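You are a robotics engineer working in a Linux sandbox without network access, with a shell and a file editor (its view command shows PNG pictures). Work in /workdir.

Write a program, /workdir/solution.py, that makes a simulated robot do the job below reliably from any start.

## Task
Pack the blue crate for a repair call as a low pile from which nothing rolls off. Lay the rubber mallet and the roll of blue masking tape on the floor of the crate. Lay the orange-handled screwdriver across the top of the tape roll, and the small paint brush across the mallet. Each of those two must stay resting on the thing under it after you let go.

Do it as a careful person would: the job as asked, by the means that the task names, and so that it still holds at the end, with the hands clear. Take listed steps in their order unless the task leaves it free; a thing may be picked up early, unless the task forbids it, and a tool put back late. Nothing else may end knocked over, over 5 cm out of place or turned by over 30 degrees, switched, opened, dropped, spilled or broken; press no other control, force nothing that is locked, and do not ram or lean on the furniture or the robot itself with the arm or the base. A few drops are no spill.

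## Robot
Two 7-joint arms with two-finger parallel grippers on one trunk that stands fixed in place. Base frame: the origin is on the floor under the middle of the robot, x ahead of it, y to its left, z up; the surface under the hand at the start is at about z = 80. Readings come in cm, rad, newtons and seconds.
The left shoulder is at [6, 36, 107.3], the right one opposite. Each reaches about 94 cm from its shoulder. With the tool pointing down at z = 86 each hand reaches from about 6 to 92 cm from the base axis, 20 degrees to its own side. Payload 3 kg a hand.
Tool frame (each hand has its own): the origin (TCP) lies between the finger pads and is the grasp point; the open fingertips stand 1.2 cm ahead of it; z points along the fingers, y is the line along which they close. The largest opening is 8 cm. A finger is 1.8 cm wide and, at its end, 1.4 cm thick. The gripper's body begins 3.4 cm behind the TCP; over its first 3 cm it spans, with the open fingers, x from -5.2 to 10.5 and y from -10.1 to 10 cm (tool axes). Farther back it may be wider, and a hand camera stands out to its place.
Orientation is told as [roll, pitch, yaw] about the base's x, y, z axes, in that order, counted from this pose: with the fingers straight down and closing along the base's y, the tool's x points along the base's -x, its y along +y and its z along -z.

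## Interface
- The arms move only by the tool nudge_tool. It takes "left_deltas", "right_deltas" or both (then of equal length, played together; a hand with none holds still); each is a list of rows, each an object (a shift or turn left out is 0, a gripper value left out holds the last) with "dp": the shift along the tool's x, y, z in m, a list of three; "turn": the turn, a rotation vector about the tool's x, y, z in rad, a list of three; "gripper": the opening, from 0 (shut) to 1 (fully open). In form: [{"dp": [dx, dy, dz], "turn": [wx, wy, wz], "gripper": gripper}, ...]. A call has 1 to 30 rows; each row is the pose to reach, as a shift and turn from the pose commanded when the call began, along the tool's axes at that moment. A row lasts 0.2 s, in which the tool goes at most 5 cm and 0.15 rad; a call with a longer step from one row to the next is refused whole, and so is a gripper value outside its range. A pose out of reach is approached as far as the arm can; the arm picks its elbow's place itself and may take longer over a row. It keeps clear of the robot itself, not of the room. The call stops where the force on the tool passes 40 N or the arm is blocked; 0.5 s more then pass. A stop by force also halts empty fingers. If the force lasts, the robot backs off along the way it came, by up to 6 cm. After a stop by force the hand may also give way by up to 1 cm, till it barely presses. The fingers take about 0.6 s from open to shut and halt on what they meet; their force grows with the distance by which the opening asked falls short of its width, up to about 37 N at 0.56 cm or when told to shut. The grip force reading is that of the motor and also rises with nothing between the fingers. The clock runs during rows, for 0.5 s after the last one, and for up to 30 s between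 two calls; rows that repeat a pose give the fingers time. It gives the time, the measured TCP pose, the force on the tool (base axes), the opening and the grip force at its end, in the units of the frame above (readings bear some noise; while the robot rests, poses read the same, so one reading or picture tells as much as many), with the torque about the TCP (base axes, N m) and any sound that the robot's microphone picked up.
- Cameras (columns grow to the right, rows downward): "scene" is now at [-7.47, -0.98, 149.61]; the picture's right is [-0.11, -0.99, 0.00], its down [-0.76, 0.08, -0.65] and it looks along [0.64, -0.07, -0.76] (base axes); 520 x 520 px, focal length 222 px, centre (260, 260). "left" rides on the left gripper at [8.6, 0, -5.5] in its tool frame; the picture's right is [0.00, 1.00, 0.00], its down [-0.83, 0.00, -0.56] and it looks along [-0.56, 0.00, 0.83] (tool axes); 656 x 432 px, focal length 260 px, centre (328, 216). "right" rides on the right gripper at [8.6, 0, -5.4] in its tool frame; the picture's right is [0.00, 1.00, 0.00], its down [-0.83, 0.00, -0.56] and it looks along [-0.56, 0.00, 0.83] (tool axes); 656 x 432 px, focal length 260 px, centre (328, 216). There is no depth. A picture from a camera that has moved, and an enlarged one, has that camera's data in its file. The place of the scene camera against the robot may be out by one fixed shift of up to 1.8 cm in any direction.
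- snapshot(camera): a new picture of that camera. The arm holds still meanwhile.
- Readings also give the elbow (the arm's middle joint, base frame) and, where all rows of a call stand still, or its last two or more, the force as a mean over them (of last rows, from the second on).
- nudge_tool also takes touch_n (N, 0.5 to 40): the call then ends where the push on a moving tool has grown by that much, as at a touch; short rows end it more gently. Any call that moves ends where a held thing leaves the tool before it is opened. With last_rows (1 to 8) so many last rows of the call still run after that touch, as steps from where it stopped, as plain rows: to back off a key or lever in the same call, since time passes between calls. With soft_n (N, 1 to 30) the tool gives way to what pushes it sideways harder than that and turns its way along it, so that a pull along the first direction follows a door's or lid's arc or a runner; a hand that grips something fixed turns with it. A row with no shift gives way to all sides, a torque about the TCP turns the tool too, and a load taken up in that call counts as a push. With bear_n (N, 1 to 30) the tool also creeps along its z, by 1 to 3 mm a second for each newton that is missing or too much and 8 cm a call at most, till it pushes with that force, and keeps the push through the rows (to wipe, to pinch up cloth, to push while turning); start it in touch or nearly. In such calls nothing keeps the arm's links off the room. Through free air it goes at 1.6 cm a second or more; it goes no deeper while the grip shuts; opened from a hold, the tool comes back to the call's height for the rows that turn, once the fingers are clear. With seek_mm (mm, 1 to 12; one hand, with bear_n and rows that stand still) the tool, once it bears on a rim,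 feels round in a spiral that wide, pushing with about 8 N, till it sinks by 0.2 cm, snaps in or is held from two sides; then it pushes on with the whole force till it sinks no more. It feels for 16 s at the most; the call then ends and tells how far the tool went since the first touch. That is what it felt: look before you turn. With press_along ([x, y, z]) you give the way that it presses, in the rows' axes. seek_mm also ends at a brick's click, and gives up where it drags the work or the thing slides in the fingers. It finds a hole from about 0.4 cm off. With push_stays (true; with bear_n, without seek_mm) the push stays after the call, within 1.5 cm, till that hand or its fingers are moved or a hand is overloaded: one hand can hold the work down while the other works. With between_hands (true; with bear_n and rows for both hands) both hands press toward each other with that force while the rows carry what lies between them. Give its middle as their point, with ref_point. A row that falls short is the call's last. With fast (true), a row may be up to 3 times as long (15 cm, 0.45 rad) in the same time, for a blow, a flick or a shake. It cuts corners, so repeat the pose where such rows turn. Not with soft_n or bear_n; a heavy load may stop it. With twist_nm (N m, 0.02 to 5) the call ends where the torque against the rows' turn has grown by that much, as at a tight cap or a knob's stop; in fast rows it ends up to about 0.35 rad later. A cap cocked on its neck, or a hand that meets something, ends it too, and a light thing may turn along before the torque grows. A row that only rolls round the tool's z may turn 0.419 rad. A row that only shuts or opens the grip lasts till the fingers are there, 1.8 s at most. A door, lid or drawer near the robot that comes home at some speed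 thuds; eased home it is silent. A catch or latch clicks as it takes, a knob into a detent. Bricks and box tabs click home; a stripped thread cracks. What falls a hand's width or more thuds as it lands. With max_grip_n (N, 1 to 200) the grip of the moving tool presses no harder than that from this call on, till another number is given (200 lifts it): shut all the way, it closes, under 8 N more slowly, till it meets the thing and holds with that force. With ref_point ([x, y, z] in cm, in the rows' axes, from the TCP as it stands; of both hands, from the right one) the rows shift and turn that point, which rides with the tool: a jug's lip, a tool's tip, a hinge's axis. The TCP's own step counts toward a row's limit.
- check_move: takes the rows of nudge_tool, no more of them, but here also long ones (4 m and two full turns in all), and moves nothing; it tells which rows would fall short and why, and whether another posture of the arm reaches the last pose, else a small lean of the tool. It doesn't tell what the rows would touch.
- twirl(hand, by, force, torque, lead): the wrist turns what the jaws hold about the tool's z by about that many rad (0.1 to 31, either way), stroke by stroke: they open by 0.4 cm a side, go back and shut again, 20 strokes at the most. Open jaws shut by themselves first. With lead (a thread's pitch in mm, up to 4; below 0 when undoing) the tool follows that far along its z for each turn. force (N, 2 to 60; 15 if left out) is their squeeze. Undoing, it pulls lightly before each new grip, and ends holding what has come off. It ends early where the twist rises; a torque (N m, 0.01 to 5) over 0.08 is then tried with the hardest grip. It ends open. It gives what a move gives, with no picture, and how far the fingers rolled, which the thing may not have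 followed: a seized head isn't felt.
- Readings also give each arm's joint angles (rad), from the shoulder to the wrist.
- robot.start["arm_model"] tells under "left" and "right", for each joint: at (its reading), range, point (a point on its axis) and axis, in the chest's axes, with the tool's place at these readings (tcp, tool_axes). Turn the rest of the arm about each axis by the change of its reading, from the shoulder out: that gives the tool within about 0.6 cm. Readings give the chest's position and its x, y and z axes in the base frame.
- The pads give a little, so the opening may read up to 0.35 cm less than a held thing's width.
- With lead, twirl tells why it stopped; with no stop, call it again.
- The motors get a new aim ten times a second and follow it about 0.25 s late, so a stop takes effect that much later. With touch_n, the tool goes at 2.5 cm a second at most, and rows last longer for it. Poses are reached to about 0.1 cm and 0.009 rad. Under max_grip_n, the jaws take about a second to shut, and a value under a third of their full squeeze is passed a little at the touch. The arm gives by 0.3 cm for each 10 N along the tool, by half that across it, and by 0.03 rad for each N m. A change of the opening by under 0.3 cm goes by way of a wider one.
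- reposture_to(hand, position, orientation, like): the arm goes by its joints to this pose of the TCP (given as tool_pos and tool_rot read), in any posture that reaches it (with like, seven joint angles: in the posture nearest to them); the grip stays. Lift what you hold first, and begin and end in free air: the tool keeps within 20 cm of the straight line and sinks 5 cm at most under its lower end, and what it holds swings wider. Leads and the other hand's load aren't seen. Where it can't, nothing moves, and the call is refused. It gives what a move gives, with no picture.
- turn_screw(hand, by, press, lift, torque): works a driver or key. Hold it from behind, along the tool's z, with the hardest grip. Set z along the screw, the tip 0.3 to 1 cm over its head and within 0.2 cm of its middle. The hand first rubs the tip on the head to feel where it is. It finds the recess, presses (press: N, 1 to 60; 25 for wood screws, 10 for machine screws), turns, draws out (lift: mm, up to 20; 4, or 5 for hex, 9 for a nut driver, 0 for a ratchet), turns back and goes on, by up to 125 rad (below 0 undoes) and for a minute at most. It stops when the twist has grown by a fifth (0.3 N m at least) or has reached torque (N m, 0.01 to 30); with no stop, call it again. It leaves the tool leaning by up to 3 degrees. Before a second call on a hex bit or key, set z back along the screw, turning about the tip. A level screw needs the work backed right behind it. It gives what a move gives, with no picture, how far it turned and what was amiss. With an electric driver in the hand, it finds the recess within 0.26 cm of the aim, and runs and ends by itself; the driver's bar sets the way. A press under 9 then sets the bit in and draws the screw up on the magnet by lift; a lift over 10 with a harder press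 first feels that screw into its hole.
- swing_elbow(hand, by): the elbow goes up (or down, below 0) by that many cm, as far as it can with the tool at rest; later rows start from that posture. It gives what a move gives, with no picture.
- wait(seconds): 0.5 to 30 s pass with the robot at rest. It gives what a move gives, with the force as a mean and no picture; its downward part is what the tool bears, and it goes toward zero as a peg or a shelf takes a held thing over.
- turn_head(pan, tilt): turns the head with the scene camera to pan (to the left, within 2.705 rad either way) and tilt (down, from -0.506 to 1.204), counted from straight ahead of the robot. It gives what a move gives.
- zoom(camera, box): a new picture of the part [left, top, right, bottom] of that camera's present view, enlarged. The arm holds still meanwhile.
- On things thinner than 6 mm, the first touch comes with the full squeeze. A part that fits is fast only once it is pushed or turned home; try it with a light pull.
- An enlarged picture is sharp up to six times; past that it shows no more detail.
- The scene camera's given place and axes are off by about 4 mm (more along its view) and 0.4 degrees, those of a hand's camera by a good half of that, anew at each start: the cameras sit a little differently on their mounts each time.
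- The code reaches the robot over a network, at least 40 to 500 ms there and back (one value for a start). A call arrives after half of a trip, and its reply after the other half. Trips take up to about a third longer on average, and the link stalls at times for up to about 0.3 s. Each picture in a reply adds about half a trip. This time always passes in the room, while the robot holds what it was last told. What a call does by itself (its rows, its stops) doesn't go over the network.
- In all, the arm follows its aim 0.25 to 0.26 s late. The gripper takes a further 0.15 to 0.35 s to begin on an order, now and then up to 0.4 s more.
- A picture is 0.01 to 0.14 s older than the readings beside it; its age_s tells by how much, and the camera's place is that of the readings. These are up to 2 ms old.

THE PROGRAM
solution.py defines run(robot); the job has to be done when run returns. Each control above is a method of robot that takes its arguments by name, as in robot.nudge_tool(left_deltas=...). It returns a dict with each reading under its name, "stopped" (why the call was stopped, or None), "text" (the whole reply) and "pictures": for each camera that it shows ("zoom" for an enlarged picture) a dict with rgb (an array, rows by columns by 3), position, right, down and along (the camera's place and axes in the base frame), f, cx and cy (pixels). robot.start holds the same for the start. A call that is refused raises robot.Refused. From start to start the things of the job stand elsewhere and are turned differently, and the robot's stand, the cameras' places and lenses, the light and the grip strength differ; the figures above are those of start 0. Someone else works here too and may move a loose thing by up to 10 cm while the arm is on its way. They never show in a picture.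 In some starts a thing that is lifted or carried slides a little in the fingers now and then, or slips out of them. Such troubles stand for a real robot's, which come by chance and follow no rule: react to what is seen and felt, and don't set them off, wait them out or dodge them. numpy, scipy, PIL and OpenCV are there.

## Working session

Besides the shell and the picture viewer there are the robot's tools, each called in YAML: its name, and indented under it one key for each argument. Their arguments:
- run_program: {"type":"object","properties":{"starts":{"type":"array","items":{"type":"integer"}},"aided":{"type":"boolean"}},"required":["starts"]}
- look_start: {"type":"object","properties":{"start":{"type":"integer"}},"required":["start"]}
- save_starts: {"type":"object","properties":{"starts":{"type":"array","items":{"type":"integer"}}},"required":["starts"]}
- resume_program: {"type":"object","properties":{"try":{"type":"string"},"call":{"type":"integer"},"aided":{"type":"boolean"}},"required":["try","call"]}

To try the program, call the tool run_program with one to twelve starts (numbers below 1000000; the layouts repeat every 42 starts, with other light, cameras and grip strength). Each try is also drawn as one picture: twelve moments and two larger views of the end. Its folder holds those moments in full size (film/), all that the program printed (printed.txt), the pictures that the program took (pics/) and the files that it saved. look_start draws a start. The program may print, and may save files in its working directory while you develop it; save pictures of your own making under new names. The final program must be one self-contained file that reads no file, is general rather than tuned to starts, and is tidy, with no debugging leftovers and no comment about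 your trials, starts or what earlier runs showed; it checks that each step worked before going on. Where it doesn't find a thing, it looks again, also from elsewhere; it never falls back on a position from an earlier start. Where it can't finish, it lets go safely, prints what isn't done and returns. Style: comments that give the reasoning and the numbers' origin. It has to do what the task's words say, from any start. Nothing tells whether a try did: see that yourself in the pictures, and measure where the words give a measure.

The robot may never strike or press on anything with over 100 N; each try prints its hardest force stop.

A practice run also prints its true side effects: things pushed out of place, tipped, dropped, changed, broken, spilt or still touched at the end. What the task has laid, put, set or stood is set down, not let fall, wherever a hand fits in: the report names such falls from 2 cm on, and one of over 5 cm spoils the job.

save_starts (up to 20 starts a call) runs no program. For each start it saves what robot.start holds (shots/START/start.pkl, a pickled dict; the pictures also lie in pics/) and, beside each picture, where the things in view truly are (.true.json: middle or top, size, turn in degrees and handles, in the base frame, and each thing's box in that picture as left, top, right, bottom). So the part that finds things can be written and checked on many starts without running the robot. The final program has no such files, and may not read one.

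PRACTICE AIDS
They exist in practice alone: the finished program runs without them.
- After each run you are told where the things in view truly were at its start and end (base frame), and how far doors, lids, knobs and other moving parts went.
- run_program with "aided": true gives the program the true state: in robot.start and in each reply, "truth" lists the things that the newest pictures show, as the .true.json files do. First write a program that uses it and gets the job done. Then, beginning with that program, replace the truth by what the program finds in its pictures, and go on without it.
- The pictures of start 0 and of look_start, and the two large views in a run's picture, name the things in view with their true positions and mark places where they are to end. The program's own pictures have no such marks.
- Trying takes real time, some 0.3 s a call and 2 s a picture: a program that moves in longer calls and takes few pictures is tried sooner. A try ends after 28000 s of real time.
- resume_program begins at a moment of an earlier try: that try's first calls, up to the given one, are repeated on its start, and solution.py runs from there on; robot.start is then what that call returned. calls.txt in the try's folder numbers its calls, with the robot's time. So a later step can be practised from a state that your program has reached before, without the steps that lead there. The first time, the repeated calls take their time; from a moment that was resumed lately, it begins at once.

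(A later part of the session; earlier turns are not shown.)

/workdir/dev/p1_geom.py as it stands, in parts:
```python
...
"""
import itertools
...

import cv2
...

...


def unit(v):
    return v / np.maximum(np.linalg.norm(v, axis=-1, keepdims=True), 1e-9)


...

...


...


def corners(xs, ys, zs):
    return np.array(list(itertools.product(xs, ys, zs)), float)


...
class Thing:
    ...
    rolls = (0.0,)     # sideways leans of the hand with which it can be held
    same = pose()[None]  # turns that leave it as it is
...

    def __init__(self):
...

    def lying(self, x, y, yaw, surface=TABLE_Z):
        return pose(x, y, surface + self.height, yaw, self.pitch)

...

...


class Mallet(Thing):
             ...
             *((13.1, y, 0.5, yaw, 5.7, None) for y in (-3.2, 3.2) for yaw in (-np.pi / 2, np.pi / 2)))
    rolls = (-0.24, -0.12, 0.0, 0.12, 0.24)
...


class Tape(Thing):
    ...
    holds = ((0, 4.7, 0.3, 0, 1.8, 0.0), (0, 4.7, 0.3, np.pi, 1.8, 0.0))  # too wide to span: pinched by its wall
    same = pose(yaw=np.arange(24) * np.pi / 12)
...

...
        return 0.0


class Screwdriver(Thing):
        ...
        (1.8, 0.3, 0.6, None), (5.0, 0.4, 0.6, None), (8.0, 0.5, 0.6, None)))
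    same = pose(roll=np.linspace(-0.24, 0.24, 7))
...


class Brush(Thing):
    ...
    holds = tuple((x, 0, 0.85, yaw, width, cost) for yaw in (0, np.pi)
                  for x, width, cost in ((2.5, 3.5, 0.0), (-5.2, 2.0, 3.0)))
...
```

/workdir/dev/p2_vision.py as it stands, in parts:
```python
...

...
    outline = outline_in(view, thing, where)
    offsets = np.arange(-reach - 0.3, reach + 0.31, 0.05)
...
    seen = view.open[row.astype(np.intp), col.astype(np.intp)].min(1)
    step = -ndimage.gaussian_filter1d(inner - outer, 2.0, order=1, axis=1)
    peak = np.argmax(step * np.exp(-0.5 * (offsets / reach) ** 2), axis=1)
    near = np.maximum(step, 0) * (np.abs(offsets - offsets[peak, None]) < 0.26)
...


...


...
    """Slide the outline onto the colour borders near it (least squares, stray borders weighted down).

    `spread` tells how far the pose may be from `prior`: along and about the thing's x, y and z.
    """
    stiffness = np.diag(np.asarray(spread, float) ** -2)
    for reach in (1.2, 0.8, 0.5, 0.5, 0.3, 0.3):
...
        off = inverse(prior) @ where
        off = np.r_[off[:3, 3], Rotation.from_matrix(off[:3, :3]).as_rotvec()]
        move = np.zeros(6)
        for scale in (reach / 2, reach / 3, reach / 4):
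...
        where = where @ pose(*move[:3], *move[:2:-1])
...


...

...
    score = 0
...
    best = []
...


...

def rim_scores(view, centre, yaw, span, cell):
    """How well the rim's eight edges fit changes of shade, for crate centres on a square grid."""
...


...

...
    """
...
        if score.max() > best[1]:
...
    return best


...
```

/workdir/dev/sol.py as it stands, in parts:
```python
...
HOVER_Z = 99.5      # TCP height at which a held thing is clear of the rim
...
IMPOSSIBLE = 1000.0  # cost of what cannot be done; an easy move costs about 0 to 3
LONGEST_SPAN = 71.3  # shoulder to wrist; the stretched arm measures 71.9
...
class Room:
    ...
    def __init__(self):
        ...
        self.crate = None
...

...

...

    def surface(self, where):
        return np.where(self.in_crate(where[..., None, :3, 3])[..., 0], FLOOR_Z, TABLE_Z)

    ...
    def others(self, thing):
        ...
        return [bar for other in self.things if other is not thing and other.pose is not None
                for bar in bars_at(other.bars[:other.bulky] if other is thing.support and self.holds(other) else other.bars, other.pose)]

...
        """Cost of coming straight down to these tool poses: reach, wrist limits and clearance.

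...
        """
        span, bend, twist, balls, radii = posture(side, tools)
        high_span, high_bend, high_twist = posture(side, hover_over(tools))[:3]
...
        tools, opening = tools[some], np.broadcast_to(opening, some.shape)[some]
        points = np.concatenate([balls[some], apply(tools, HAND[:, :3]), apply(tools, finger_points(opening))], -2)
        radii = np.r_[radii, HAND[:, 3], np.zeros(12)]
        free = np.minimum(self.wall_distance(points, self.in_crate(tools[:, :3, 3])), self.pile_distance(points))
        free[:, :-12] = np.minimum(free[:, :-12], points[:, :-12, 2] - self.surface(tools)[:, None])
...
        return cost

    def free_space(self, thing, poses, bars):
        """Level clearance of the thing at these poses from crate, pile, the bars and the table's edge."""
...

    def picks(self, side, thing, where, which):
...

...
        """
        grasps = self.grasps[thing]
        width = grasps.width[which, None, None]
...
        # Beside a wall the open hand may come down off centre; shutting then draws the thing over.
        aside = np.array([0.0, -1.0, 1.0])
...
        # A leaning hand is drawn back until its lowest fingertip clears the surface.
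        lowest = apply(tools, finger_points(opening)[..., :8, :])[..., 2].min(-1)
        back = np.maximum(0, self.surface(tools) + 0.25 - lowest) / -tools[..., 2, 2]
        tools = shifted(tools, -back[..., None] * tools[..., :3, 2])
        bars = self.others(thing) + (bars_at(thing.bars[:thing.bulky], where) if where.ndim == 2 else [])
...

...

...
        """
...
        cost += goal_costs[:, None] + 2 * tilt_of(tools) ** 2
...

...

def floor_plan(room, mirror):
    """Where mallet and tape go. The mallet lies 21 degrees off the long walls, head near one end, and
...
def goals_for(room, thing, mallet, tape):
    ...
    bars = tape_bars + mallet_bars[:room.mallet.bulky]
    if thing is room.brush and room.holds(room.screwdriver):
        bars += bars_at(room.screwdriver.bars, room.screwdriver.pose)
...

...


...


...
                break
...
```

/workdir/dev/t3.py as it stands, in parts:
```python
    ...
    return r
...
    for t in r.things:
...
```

View /tmp/m1.png

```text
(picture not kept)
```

```bash
cd /workdir; python3 - <<'EOF'
s=open('dev/p1_geom.py').read()
s=s.replace("import itertools\n","import itertools\nfrom collections import namedtuple\n")
s=s.replace('''def corners(xs''','''def angle_between(a, b):
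    return np.arccos(np.clip((np.sum(a[..., :3, :3] * b[..., :3, :3], axis=(-1, -2)) - 1) / 2, -1, 1))


def blend(a, b, shares):
    """Poses on the straight way from a to b."""
    out = np.tile(a, (len(shares), 1, 1))
    turn = Rotation.from_matrix(a[:3, :3].T @ b[:3, :3]).as_rotvec()
    out[:, :3, :3] = a[:3, :3] @ Rotation.from_rotvec(np.outer(shares, turn)).as_matrix()
    return shifted(out, np.outer(shares, b[:3, 3] - a[:3, 3]))


def corners(xs''')
s=s.replace('''def unit(v):''','''def raised(frame, height):
    return shifted(frame, (0, 0, height))


def unit(v):''')
s=s.replace('''    same = pose()[None]  # turns that leave it as it is
''','''    same = pose()[None]  # turns that leave it as it is
    spots = ()         # (x, y, top) where a fingertip may stroke it
    stroke_n = 4.0     # press with which the pads' friction drags it
    touch_n = 3.0      # push that tells that it is down
''')
s=s.replace('''        return pose(x, y, surface + self.height, yaw, self.pitch)
''','''        return pose(x, y, surface + self.height, yaw, self.pitch)

    def heading(self, where):
        return yaw_of(where)

    def moved_from(self, before):
        """The level shift and turn that lead from an earlier pose to the present one."""
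        return (pose(*self.pose[:2, 3], 0, self.heading(self.pose))
                @ inverse(pose(*before[:2, 3], 0, self.heading(before))))
''')
s=s.replace('''    rolls = (-0.24, -0.12, 0.0, 0.12, 0.24)
''','''    rolls = (-0.24, -0.12, 0.0, 0.12, 0.24)
    spots, stroke_n = ((7.5, 0, 1.2),), 10.0
''')
s=s.replace('''    same = pose(yaw=np.arange(24) * np.pi / 12)
''','''    same = pose(yaw=np.arange(24) * np.pi / 12)
    spots = tuple((x, y, 1.25) for x, y, _ in disc(4.7, 0)[::3])

    def heading(self, where):
        return 0.0
''')
s=s.replace('''    same = pose(roll=np.linspace(-0.24, 0.24, 7))
''','''    same = pose(roll=np.linspace(-0.24, 0.24, 7))
    spots = ((-4.5, 0, 1.55), (-7.0, 0, 1.6))
''')
s=s.replace('''for x, width, cost in ((2.5, 3.5, 0.0), (-5.2, 2.0, 3.0)))
''','''for x, width, cost in ((2.5, 3.5, 0.0), (-5.2, 2.0, 3.0)))
    spots, touch_n = ((0.5, 0, 0.5), (2.5, 0, 0.6)), 1.5
''')
open('dev/p1_geom.py','w').write(s)

s=open('dev/p2_vision.py').read()
a=s.index("def refine("); b=s.index("def rim_scores")
s=s[:a]+'''def border_misses(view, thing, where, reach):
    """How far the outline is from the nearest colour borders, how a move would change that, and weights."""
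    outline = outline_in(view, thing, where)
    offsets = np.arange(-reach - 0.3, reach + 0.31, 0.05)
    row, col = view.pixels(apply(where, outline.points[:, None] + offsets[:, None] * outline.normals[:, None]))
    inner, outer = (ndimage.map_coordinates(view.classes, [colour[:, None] + 0 * row, row, col], order=1)
                    for colour in (outline.inside, outline.outside))
    seen = view.open[row.astype(np.intp), col.astype(np.intp)].min(1)
    step = -ndimage.gaussian_filter1d(inner - outer, 2.0, order=1, axis=1)
    peak = np.argmax(step * np.exp(-0.5 * (offsets / reach) ** 2), axis=1)
    near = np.maximum(step, 0) * (np.abs(offsets - offsets[peak, None]) < 0.26)
    miss = near ** 2 @ offsets / ((near ** 2).sum(1) + 1e-9)
    # A clean border sums to 2. Neighbouring points share their errors, so each counts as good to 0.25 cm.
    weight = seen * (near.sum(1) / 2 / 0.25) ** 2
    return miss, np.c_[outline.normals, np.cross(outline.points, outline.normals)], weight


Fit = namedtuple('Fit', 'pose quality share')  # how well the part in view fits (up to 1); the share in view


def refine(views, thing, where, prior, spread):
    """Slide the outline onto the colour borders near it (least squares, stray borders weighted down).

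    `spread` tells how far the pose may be from `prior`: along and about the thing's x, y and z.
    """
    stiffness = np.diag(np.asarray(spread, float) ** -2)
    for reach in (1.2, 0.8, 0.5, 0.5, 0.3, 0.3):
        miss, slope, trust = map(np.concatenate, zip(*(border_misses(view, thing, where, reach) for view in views)))
        off = inverse(prior) @ where
        off = np.r_[off[:3, 3], Rotation.from_matrix(off[:3, :3]).as_rotvec()]
        move = np.zeros(6)
        for scale in (reach / 2, reach / 3, reach / 4):
            weighted = slope.T * trust / (1 + ((miss - slope @ move) / scale) ** 2)
            move = np.linalg.solve(weighted @ slope + stiffness, weighted @ miss - stiffness @ off)
        where = where @ pose(*move[:3], *move[:2:-1])
    score, share = np.sum([agreement(view, where[None], outline_in(view, thing, where).probes(1)) for view in views], axis=(0, 2))
    return Fit(where, score / max(share, 1e-3), share / len(views))


def merit(fit):
    return fit.quality * np.sqrt(fit.share)


def likeliest(views, thing, poses, count):
    """The few poses, not alike, that fit the colours best."""
    score = 0
    for view in views:
        eye = apply(inverse(poses[len(poses) // 2]), [view.eye])[0] if len(poses) < 2000 else np.array([0, 0, 60.0])
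        score = score + agreement(view, poses, Outline(thing, eye).probes(4))[0]
    best = []
    for _ in range(count):
        best.append(poses[np.argmax(score)])
        score[(gap(poses, best[-1]) < 1.5) & (angle_between(poses, best[-1]) < 0.25)] = -np.inf
    return best


def lying_at(view, thing, spots):
    """All ways in which the thing could lie flat with its key spot over one of the spots that is not blue."""
    solid, seen = view.sample(view.classes[METAL], spots[None] + [0, 0, thing.height + 1.0])
    spots = spots[seen[0] & (solid[0] > 0.3)]
    index, yaw = combos(np.arange(len(spots)), np.arange(60) * np.pi / 30)
    x, y, z = spots[index].T
    return thing.lying(x - thing.key * np.cos(yaw), y - thing.key * np.sin(yaw), yaw, z) if len(x) else ()


'''+s[b:]
s=s.replace('''def likeliest(views, thing, poses, count):
    """The few poses, not alike, that fit the colours best."""
    score = 0
    for view in views:
        eye = apply(inverse(poses[len(poses) // 2]), [view.eye])[0] if len(poses) < 2000 else np.array([0, 0, 60.0])
        score = score + agreement(view, poses, Outline(thing, eye).probes(4))[0]
''','''def likeliest(views, thing, poses, count, about=None):
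    """The few poses, not alike, that fit the colours best. The outline is that of the pose `about`
    which they lie around, or else that from above."""
    score = 0
    for view in views:
        outline = Outline(thing, np.array([0, 0, 60.0])) if about is None else outline_in(view, thing, about)
        score = score + agreement(view, poses, outline.probes(4))[0]
''')
s=s.replace('''def fit_crate(views, centre, yaws, span, cell):
    """The crate's best pose within `span` of the centre, and its score."""
    best = (None, -np.inf)
    for yaw in yaws:
        score = sum(rim_scores(view, centre, yaw, span, cell) for view in views)
        if score.max() > best[1]:
            u, v = (np.array(np.unravel_index(score.argmax(), score.shape)) - len(score) // 2) * cell
            best = (pose(*centre, FLOOR_Z, yaw) @ pose(u, v), score.max())
    return best
''','''def fit_crate(views, about, turns, span, cell, loyalty=0.0):
    """The crate's best pose within `span` and these turns of the pose `about`, and its score.

    `loyalty` is the score that a move of 1 cm must gain; it holds what the views leave open.
    """
    best = (about, -np.inf)
    for turn in turns:
        score = sum(rim_scores(view, about[:2, 3], yaw_of(about) + turn, span, cell) for view in views)
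        u, v = np.meshgrid(*[(np.arange(len(score)) - len(score) // 2) * cell] * 2, indexing='ij')
        score = score - loyalty * (u ** 2 + v ** 2 + (15 * turn) ** 2)
        if score.max() > best[1]:
            best = (about @ pose(yaw=turn) @ pose(u.flat[score.argmax()], v.flat[score.argmax()]), score.max())
    return best
''')
open('dev/p2_vision.py','w').write(s)

s=open('dev/p3_plan.py').read()
a=s.index("    def hand_cost("); b=s.index("    def free_space(")
s=s[:a]+'''    def hand_cost(self, side, tools, opening, bars, slack=0.0):
        """Cost of coming straight down to these tool poses: reach, wrist limits and clearance.

        With a slack of 1 the limits keep almost no margin for error.
        """
        span, bend, twist, balls, radii = posture(side, tools)
        high_span, high_bend, high_twist = posture(side, hover_over(tools))[:3]
        twist_left = np.minimum(np.minimum(twist, high_twist) - TWIST_RANGE[0], TWIST_RANGE[1] - np.maximum(twist, high_twist))
        cost = (strain(-np.maximum(span, high_span), -LONGEST_SPAN - 0.45 * slack, -69.0)
                + strain(np.minimum(bend, high_bend), LEAST_BEND - 0.05 * slack, 0.45)
                + strain(twist_left, 0.2 - 0.1 * slack, 0.6))
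        some = cost < IMPOSSIBLE  # clearance is dear to compute
        tools, opening = tools[some], np.broadcast_to(opening, some.shape)[some]
        points = np.concatenate([balls[some], apply(tools, HAND[:, :3]), apply(tools, finger_points(opening))], -2)
        radii = np.r_[radii, HAND[:, 3], np.zeros(12)]
        free = np.minimum(self.wall_distance(points, self.in_crate(tools[:, :3, 3])), self.pile_distance(points))
        free[:, :-12] = np.minimum(free[:, :-12], points[:, :-12, 2] - self.surface(tools)[:, None])
        for bar in bars:  # loose things are seen from close by and give way, so they may come nearer
            free = np.minimum(free, prism_distance(bar_distance(points, bar), points[..., 2] - bar[3]) + 0.4)
        cost[some] += 3 * strain((free - radii).min(-1), 0.8 - 0.6 * slack, 2.5)
        return cost

'''+s[b:]
a=s.index("    def picks("); b=s.index("def floor_plan")
s=s[:a]+'''    def picks(self, side, thing, where, which):
        """The best pick for each chosen grasp (and pose of the thing, if there are several).

        Returns cost, tool pose, opening, and the thing's pose once the fingers have shut.
        """
        grasps = self.grasps[thing]
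        width = grasps.width[which, None, None]
        frames = (where[..., None, :, :] @ thing.same)[..., None, :, :]
        tools = frames @ grasps.tool[which, None, None]
        # Beside a wall the open hand may come down off centre; shutting then draws the thing over.
        aside = np.array([0.0, -1.0, 1.0])
        draw = (aside * (3.3 - width / 2))[..., None] * tools[..., :3, 1]
        tools, frames = (shifted(np.broadcast_to(f, draw.shape[:3] + (4, 4)), draw) for f in (tools, frames))
        opening = np.broadcast_to(np.where(aside == 0, np.minimum(width + 2.6, 8.0), 8.0), draw.shape[:3])
        # A leaning hand is drawn back until its lowest fingertip clears the surface.
        lowest = apply(tools, finger_points(opening)[..., :8, :])[..., 2].min(-1)
        back = np.maximum(0, self.surface(tools) + 0.25 - lowest) / -tools[..., 2, 2]
        tools = shifted(tools, -back[..., None] * tools[..., :3, 2])
        bars = self.others(thing) + (bars_at(thing.bars[:thing.bulky], where) if where.ndim == 2 else [])
        cost = np.empty(draw.shape[:3])
        for firm in (True, False):  # a hold for dragging may be on the bulk itself
            rows = grasps.firm[which] == firm
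            cost[rows] = self.hand_cost(side, tools[rows], opening[rows], bars if firm else self.others(thing))
        cost += 3 * strain(-back, -0.7, 0.0) + 3 * np.abs(aside) + 2 * tilt_of(tools) ** 2
        return cheapest(*(a.reshape(len(a), -1, *a.shape[3:]) for a in (cost, tools, opening, frames)))

    def places(self, side, thing, goals, goal_costs, held, width, slack=0.0, now=None):
        """The best set-down for each hold (the tool in the thing's frame): cost, tool pose, thing's pose.

        `now` is a tool pose to stay near.
        """
        frames = goals[:, None] @ thing.same
        tools = frames @ held[:, None, None]
        cost = self.hand_cost(side, tools, np.reshape(width + RELEASE, (-1, 1, 1)), self.others(thing), slack)
        cost += goal_costs[:, None] + 2 * tilt_of(tools) ** 2
        if now is not None:
            cost += 3 * angle_between(tools, now) + 0.3 * gap(tools, now)
        return cheapest(*(a.reshape(len(a), -1, *a.shape[3:]) for a in (cost, tools, np.broadcast_to(frames, tools.shape))))

    def spots(self, spacing, margin):
        """Points on the table and the crate's floor, up to `margin` from the table's edge, short of the pile."""
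        x, y = combos(np.arange(self.near + margin, self.pile_front + 8, spacing),
                      np.arange(self.right + margin, self.left - margin, spacing))
        points = np.c_[x, y, 0 * x]
        points[:, 2] = np.where(self.in_crate(points), FLOOR_Z, TABLE_Z)
        return points[self.pile_distance(points) > 0]

    def stops(self, thing):
        """Free poses in which the thing could be put down for a while."""
        spots = self.spots(4.0, 3.0)
        index, turn = combos(np.arange(len(spots)), np.arange(1 if thing is self.tape else 12) * np.pi / 6)
        x, y, z = spots[index].T
        stops = thing.lying(x, y, yaw_of(thing.pose) + turn, z)
        bars = [bar for other in self.things if other is not thing and other.pose is not None for bar in bars_at(other.bars, other.pose)]
        return stops[self.free_space(thing, stops, bars) > 2.5]

    def free_path(self, side, start, end, load):
        """Tool poses from start to end, above the rim and off the pile, for the hand and its load (balls)."""
        turns = Rotation.from_matrix((np.array([start, end]) @ DOWN)[:, :3, :3])
        headings = 2 * np.arctan2(*turns.as_quat()[:, 2:].T)
        leans = (Rotation.from_rotvec(np.outer(-headings, (0, 0, 1))) * turns).as_rotvec()
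        # Turn the way round that keeps the last joint within its range.
        shoulder = np.array([6.0, 36.0 * side])
        bearings = [np.arctan2(*(tool[:2, 3] - shoulder)[::-1]) for tool in (start, end)]
        turn = side * np.diff(posture(side, np.array([start, end]))[2])[0] + bearings[1] - bearings[0]
        turn += wrap(headings[1] - headings[0] - turn)
        share = np.linspace(0, 1, int(max(gap(start, end) / 3, abs(turn) / 0.1)) + 2)
        position = start[:3, 3] + np.outer(share, end[:3, 3] - start[:3, 3])
        lean = leans[0] + np.outer(share, leans[1] - leans[0])
        balls = np.r_[HAND, np.c_[finger_points(8.0), np.zeros(12)], load]
        for _ in range(40):
            tools = pose(*position.T, headings[0] + share * turn)
            tools[:, :3, :3] = tools[:, :3, :3] @ Rotation.from_rotvec(lean).as_matrix()
            tools = tools @ DOWN
            span, bend = posture(side, tools)[:2]
            points = apply(tools, balls[:, :3])
            position[:, 2] += np.maximum(0, RIM_Z + 3.0 - (points[..., 2] - balls[:, 3]).min(1))
            position[:, 0] -= np.maximum(0, (points[..., 0] + balls[:, 3]).max(1) + 3.0 - self.pile_front)
            position[:, :2] -= unit(position[:, :2] - shoulder) * np.maximum(0, span - LONGEST_SPAN)[:, None]
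            lean *= 1 - 0.5 * np.clip(LEAST_BEND + 0.03 - bend, 0, 0.2)[:, None]
        return tools


'''+s[b:]
s=s.replace("IMPOSSIBLE = 1000.0","RELEASE = 1.6       # by so much the fingers open to let go\nIMPOSSIBLE = 1000.0")
s=s.replace("        self.near = self.right = self.left = self.pile_front = self.pile_end = None","        self.near = self.right = self.left = self.pile_end = None\n        self.pile_front = np.inf")
s=s.replace('''    def surface(self, where):''','''    def holds(self, thing):
        return thing.pose is not None and self.in_crate(thing.pose[None, :3, 3])[0]

    def surface(self, where):''')
s=s.replace('''other.bars[:other.bulky] if other is thing.support and
                                   self.in_crate(other.pose[None, :3, 3])[0] else other.bars, other.pose)]''','''other.bars[:other.bulky] if other is thing.support and self.holds(other) else other.bars, other.pose)]''')
s=s.replace("room.in_crate(room.screwdriver.pose[None, :3, 3])[0]","room.holds(room.screwdriver)")
s+='''# A carry ends in the crate or, with a stop, somewhere from where that can be done. A stroke has no grasp.
Carry = namedtuple('Carry', 'cost side tool opening gripped width firm stop')
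Stroke = namedtuple('Stroke', 'cost side start end')
SIDES = (1, -1)


def plan_carry(room, thing, goals, goal_costs):
    """The cheapest way to take the thing straight to one of the goals, and the cost of placing alone."""
    grasps = room.grasps[thing]
    firm = np.flatnonzero(grasps.firm)
    plans, placing = [], np.inf
    for side in SIDES:
        pick, tools, openings, frames = room.picks(side, thing, thing.pose, firm)
        place = room.places(side, thing, goals, goal_costs, grasps.tool[firm], grasps.width[firm])[0] + grasps.cost[firm]
        k = np.argmin(pick + place)
        plans.append(Carry(pick[k] + place[k], side, tools[k], openings[k], frames[k], grasps.width[firm[k]], True, None))
        placing = min(placing, place.min())
    return min(plans, key=lambda plan: plan.cost), placing


def plan_stopover(room, thing, goals, goal_costs):
    """The cheapest way to lift or drag the thing to where either arm can take it on, or None."""
    grasps = room.grasps[thing]
    firm = np.flatnonzero(grasps.firm)
    stops = room.stops(thing)
    onward = np.full(len(stops), np.inf)
    for side in SIDES:
        place = room.places(side, thing, goals, goal_costs, grasps.tool[firm], grasps.width[firm])[0] + grasps.cost[firm]
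        for k in np.argsort(place)[:3]:
            if place[k] < IMPOSSIBLE and len(stops):
                onward = np.minimum(onward, place[k] + room.picks(side, thing, stops, np.full(len(stops), firm[k]))[0])
    turns = np.abs(wrap(yaw_of(stops) - yaw_of(thing.pose)))
    onward = 2 * onward + 0.04 * gap(stops, thing.pose) + 0.4 * turns  # doubled, as a stop is for making it easy
    stops, turns, onward = (a[onward < IMPOSSIBLE] for a in (stops, turns, onward))
    plans, others = [], room.others(thing)
    for side in SIDES if len(stops) else ():
        pick, tools, openings, frames = room.picks(side, thing, thing.pose, np.arange(len(grasps.cost)))
        pick += grasps.cost
        for k in np.argsort(pick)[:12]:
            if pick[k] >= IMPOSSIBLE:
                break
            held = inverse(frames[k]) @ tools[k]
            carry = Carry(pick[k], side, tools[k], openings[k], frames[k], grasps.width[k], grasps.firm[k], None)
            if grasps.firm[k]:
                cost, _, stop = room.places(side, thing, stops, onward, held[None], grasps.width[k])
                plans.append(carry._replace(cost=pick[k] + cost[0], stop=stop[0]))
                continue
            # A drag needs a free straight way, for the thing and for the hand.
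            ends = stops @ inverse(thing.lying(*thing.pose[:2, 3], yaw_of(thing.pose), room.surface(thing.pose))) @ frames[k]
            cost = onward + room.hand_cost(side, ends @ held, openings[k], others) + strain(-turns, -0.6, 0.0)
            for j in np.argsort(cost)[:8]:
                way = blend(frames[k], ends[j], np.linspace(0, 1, 12))
                if cost[j] < IMPOSSIBLE and is_free(room, thing, way) and room.hand_cost(side, way @ held, grasps.width[k], others).max() < IMPOSSIBLE:
                    plans.append(carry._replace(cost=pick[k] + cost[j], stop=ends[j]))
                    break
    return min(plans, key=lambda plan: plan.cost, default=None)


def is_free(room, thing, way):
    """Whether the thing can slide through these poses: never tighter than 1 cm, or than at first."""
    free = room.free_space(thing, way, room.others(thing))
    return free.min() > min(1.0, free[0] - 0.2)


def plan_stroke(room, thing):
    """A stroke of the shut fingertips that brings the thing nearer or off a wall, or None."""
    def awkwardness(poses):  # an upright hand reaches 80 cm and is 10 cm wide to each side
        points = apply(poses, [(thing.holds[0][0], 0, 0)])
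        reach = np.hypot(points[..., 0, 0] - 6.0, np.abs(points[..., 0, 1]) - 36.0)
        wall = room.wall_distance(points, room.in_crate(points)[..., 0])[..., 0]
        return np.maximum(0, reach - 76.0) + np.maximum(0, 13.0 - wall)

    bearing, length = combos(np.arange(16) * np.pi / 8, (3.0, 6.0))
    shifts = np.c_[np.cos(bearing), np.sin(bearing), 0 * bearing] * length[:, None]
    gains = awkwardness(thing.pose) - awkwardness(shifted(np.tile(thing.pose, (len(shifts), 1, 1)), shifts))
    # The hand may lean any way, and straighten up as it goes.
    yaw, toward, lean, ease = combos(np.arange(8) * np.pi / 4, np.arange(16) * np.pi / 8, np.linspace(0, 0.84, 8), (1.0, 0.7))
    hands = [pose(yaw=toward, pitch=-angle) @ pose(yaw=yaw - toward) @ DOWN for angle in (lean, lean * ease)]
    for hand in hands:  # put the fingertips' lowest point at the origin
        tip = np.c_[np.clip(-hand[:, 2, :2] / 0.2, -1, 1) * [0.9, 1.4], np.full(len(hand), 1.2)]
        hand[:, :3, 3] = -np.einsum('nij,nj->ni', hand[:, :3, :3], tip)
    side = 1 if thing.pose[1, 3] > 0 else -1
    plans, others, surface = [], room.others(thing), room.surface(thing.pose)
    useful = [k for k in np.argsort(-gains) if gains[k] > 0.7
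              and is_free(room, thing, blend(thing.pose, shifted(thing.pose, shifts[k]), np.linspace(0, 1, 5)))]
    for k in useful[:8]:
        way = unit(shifts[k])
        for spot in apply(thing.pose, thing.spots):
            # Fingertips behind the thing rake it along surely; on top of it they need friction and may roll it.
            across = np.cross(thing.pose[:3, 0], way)[2] ** 2 > 0.45 or thing is room.tape
            if thing is room.tape and (spot - thing.pose[:3, 3]) @ way < 4.4:
                continue
            for behind, low, extra in ((3.4, True, 0.0), (0.9, False, 2.0), (0.2, False, 3.0))[0 if across else 2:]:
                start = np.r_[(spot - behind * way)[:2], surface + 0.4 if low else spot[2] - 0.3]
                tools = shifted(hands[0], start), shifted(hands[1], start + shifts[k] + behind * way / 2)
                cost = sum(room.hand_cost(side, tool, 0.0, others, slack=0.8) for tool in tools) + 2 * lean ** 2 + (1 - ease)
                j = np.argmin(cost)
                plans.append(Stroke(cost[j] + extra + 0.7 * (gains.max() - gains[k]), side, tools[0][j], tools[1][j]))
    return min(plans, key=lambda plan: plan.cost, default=None)


def plan_move(room, thing, goals, goal_costs):
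    """What to do next for this thing: the plain carry if it is easy, else the cheapest of all ways."""
    direct = plan_carry(room, thing, goals, goal_costs)[0]
    if direct.cost < 9.0:
        return direct
    options = [(direct.cost, direct)]
    for planner, surcharge in ((lambda: plan_stopover(room, thing, goals, goal_costs), 3.0), (lambda: plan_stroke(room, thing), 12.0)):
        if min(cost for cost, _ in options) > surcharge + 3.0:
            plan = planner()
            options += [(plan.cost + surcharge, plan)] if plan else []
    cost, plan = min(options, key=lambda option: option[0])
    return plan if cost < IMPOSSIBLE else None


def best_mirror(room):
    """Of the floor plan's four mirror images, the one that is easiest to fill."""
    found = [thing.pose for thing in room.things]
    totals = {}
    for mirror in itertools.product((-1, 1), repeat=2):
        floor = floor_plan(room, mirror)
        totals[mirror] = 0.0
        for thing in room.things:
            goals, costs = goals_for(room, thing, *floor)
            direct, placing = plan_carry(room, thing, goals, costs)
            totals[mirror] += min(direct.cost, 8.0 + placing) + placing
            thing.pose = goals[np.argmin(costs)]
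        for thing, where in zip(room.things, found):
            thing.pose = where
    return min(totals, key=totals.get)


'''
open('dev/p3_plan.py','w').write(s)
EOF
cat dev/p[1-9]_*.py > dev/sol.py; cd dev; python3 - <<'EOF'
s=open('t3.py').read()
s=s[:s.index("if __name__")]+'''def simulate(r,verbose=False):
    m=best_mirror(r); floor=floor_plan(r,m); line=str(m); ok=True; log=[]
    for t in r.things:
        line+=' | '+t.name[:3]
        for it in range(8):
            goals,gc=goals_for(r,t,*floor); p=plan_move(r,t,goals,gc)
            if p is None: line+=' NONE'; ok=False; t.pose=goals[gc.argmin()]; break
            log.append((t,t.pose,p)); S='LR'[p.side<0]
            if isinstance(p,Stroke):
                d=(p.end[:3,3]-p.start[:3,3])*[1,1,0]; line+=f" stroke{S}({p.cost:.0f},{np.degrees(tilt_of(p.start)):.0f}d,z{p.start[2,3]:.1f},{d[0]:.0f},{d[1]:.0f})"; t.pose=shifted(t.pose,0.6*d)
            elif p.stop is not None:
                line+=f" {'lift' if p.firm else 'drag'}{S}({p.cost:.0f},{np.degrees(tilt_of(p.tool)):.0f}d{'*' if p.opening==8 else ''}->{p.stop[0,3]:.0f},{p.stop[1,3]:.0f},{np.degrees(yaw_of(p.stop)):.0f})"; t.pose=t.lying(*p.stop[:2,3],yaw_of(p.stop),r.surface(p.stop))
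            else:
                line+=f" {S}({p.cost:.0f},{np.degrees(tilt_of(p.tool)):.0f}d{'*' if p.opening==8 else ''})"
                g=r.places(p.side,t,goals,gc,(inverse(p.gripped)@p.tool)[None],p.width)
                if g[0][0]>=IMPOSSIBLE: line+='!'
                t.pose=g[2][0]; break
        else: ok=False; line+=' STUCK'
    return ok,line,log
if __name__=='__main__':
  for k in range(20):
    t0=time.time(); ok,line,_=simulate(room_of(k)); print(k,line,round(time.time()-t0,1),flush=True)
'''
open('t3.py','w').write(s)
EOF
python3 t3.py
```

```text
0 (-1, 1) | mal strokeL(3,21d,z81.9,-3,3) R(7,7d*) | tap L(0,0d) | scr R(5,21d) | bru strokeR(1,28d,z81.9,3,-7) R(4,0d) 4.5
1 (1, -1) | mal liftL(2,7d->58,16,63) R(1,7d) | tap L(2,14d) | scr R(1,7d) | bru R(1,0d) 1.1
2 (-1, -1) | mal L(2,7d) | tap L(0,0d) | scr R(0,5d) | bru R(1,0d) 1.2
3 (1, 1) | mal L(2,15d) | tap L(0,0d) | scr R(2,8d) | bru R(1,0d) 1.2
4 (-1, -1) | mal liftL(2,7d->70,12,-180) R(1,7d) | tap L(2,0d) | scr R(3,9d) | bru R(1,0d) 1.1
5 (-1, 1) | mal L(2,14d) | tap L(2,7d) | scr strokeR(5,28d,z84.6,-6,0) R(4,9d) | bru R(1,0d) 2.6
6 (-1, 1) | mal R(2,7d) | tap L(1,7d) | scr strokeR(8,48d,z84.7,-3,-0) strokeR(7,41d,z84.7,-2,6) strokeR(6,34d,z84.6,-3,1) strokeR(6,28d,z84.5,-2,2) R(10,14d) | bru R(1,0d) 5.1
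7 (-1, -1) | mal R(2,7d) | tap R(4,7d*) | scr R(1,8d) | bru R(1,0d) 0.8
8 (1, 1) | mal R(1,0d) | tap L(0,0d) | scr dragR(3,5d->70,-48,-21) R(0,0d) | bru R(1,0d) 1.9
9 (1, -1) | mal liftL(3,7d->70,12,-67) R(2,0d) | tap R(0,0d) | scr NONE | bru R(1,0d) 1.4
10 (1, -1) | mal R(2,10d) | tap L(4,21d) | scr R(10,8d*) | bru R(1,0d) 1.6
11 (-1, -1) | mal L(1,7d) | tap L(0,0d) | scr R(1,8d) | bru R(1,0d) 0.8
12 (-1, -1) | mal L(4,22d) | tap L(2,7d) | scr R(0,0d) | bru R(1,0d) 0.8
13 (-1, -1) | mal L(1,15d) | tap L(0,0d) | scr strokeR(8,41d,z84.7,-2,-6) strokeR(6,34d,z84.6,-2,-6) strokeR(6,28d,z84.4,-2,-6) R(9,8d*) | bru R(1,0d) 4.4
14 (1, 1) | mal L(9,19d) | tap liftL(3,21d->63,20,10) R(0,7d) | scr R(15,28d*) | bru R(1,0d) 1.1
15 (-1, 1) | mal R(1,0d) | tap L(1,7d) | scr R(0,5d) | bru R(1,0d) 1.2
16 (1, -1) | mal R(5,0d*) | tap L(1,14d) | scr R(7,14d) | bru R(1,0d) 1.0
17 (-1, 1) | mal liftL(5,15d->71,16,178) R(1,7d) | tap L(1,0d) | scr NONE | bru R(1,0d) 1.8
18 (1, 1) | mal L(1,7d) | tap L(3,28d) | scr R(3,21d) | bru R(3,0d) 0.9
19 (1, 1) | mal L(3,19d) | tap L(0,0d) | scr dragR(4,7d->66,-44,-135) R(0,7d) | bru R(1,0d) 1.6
```

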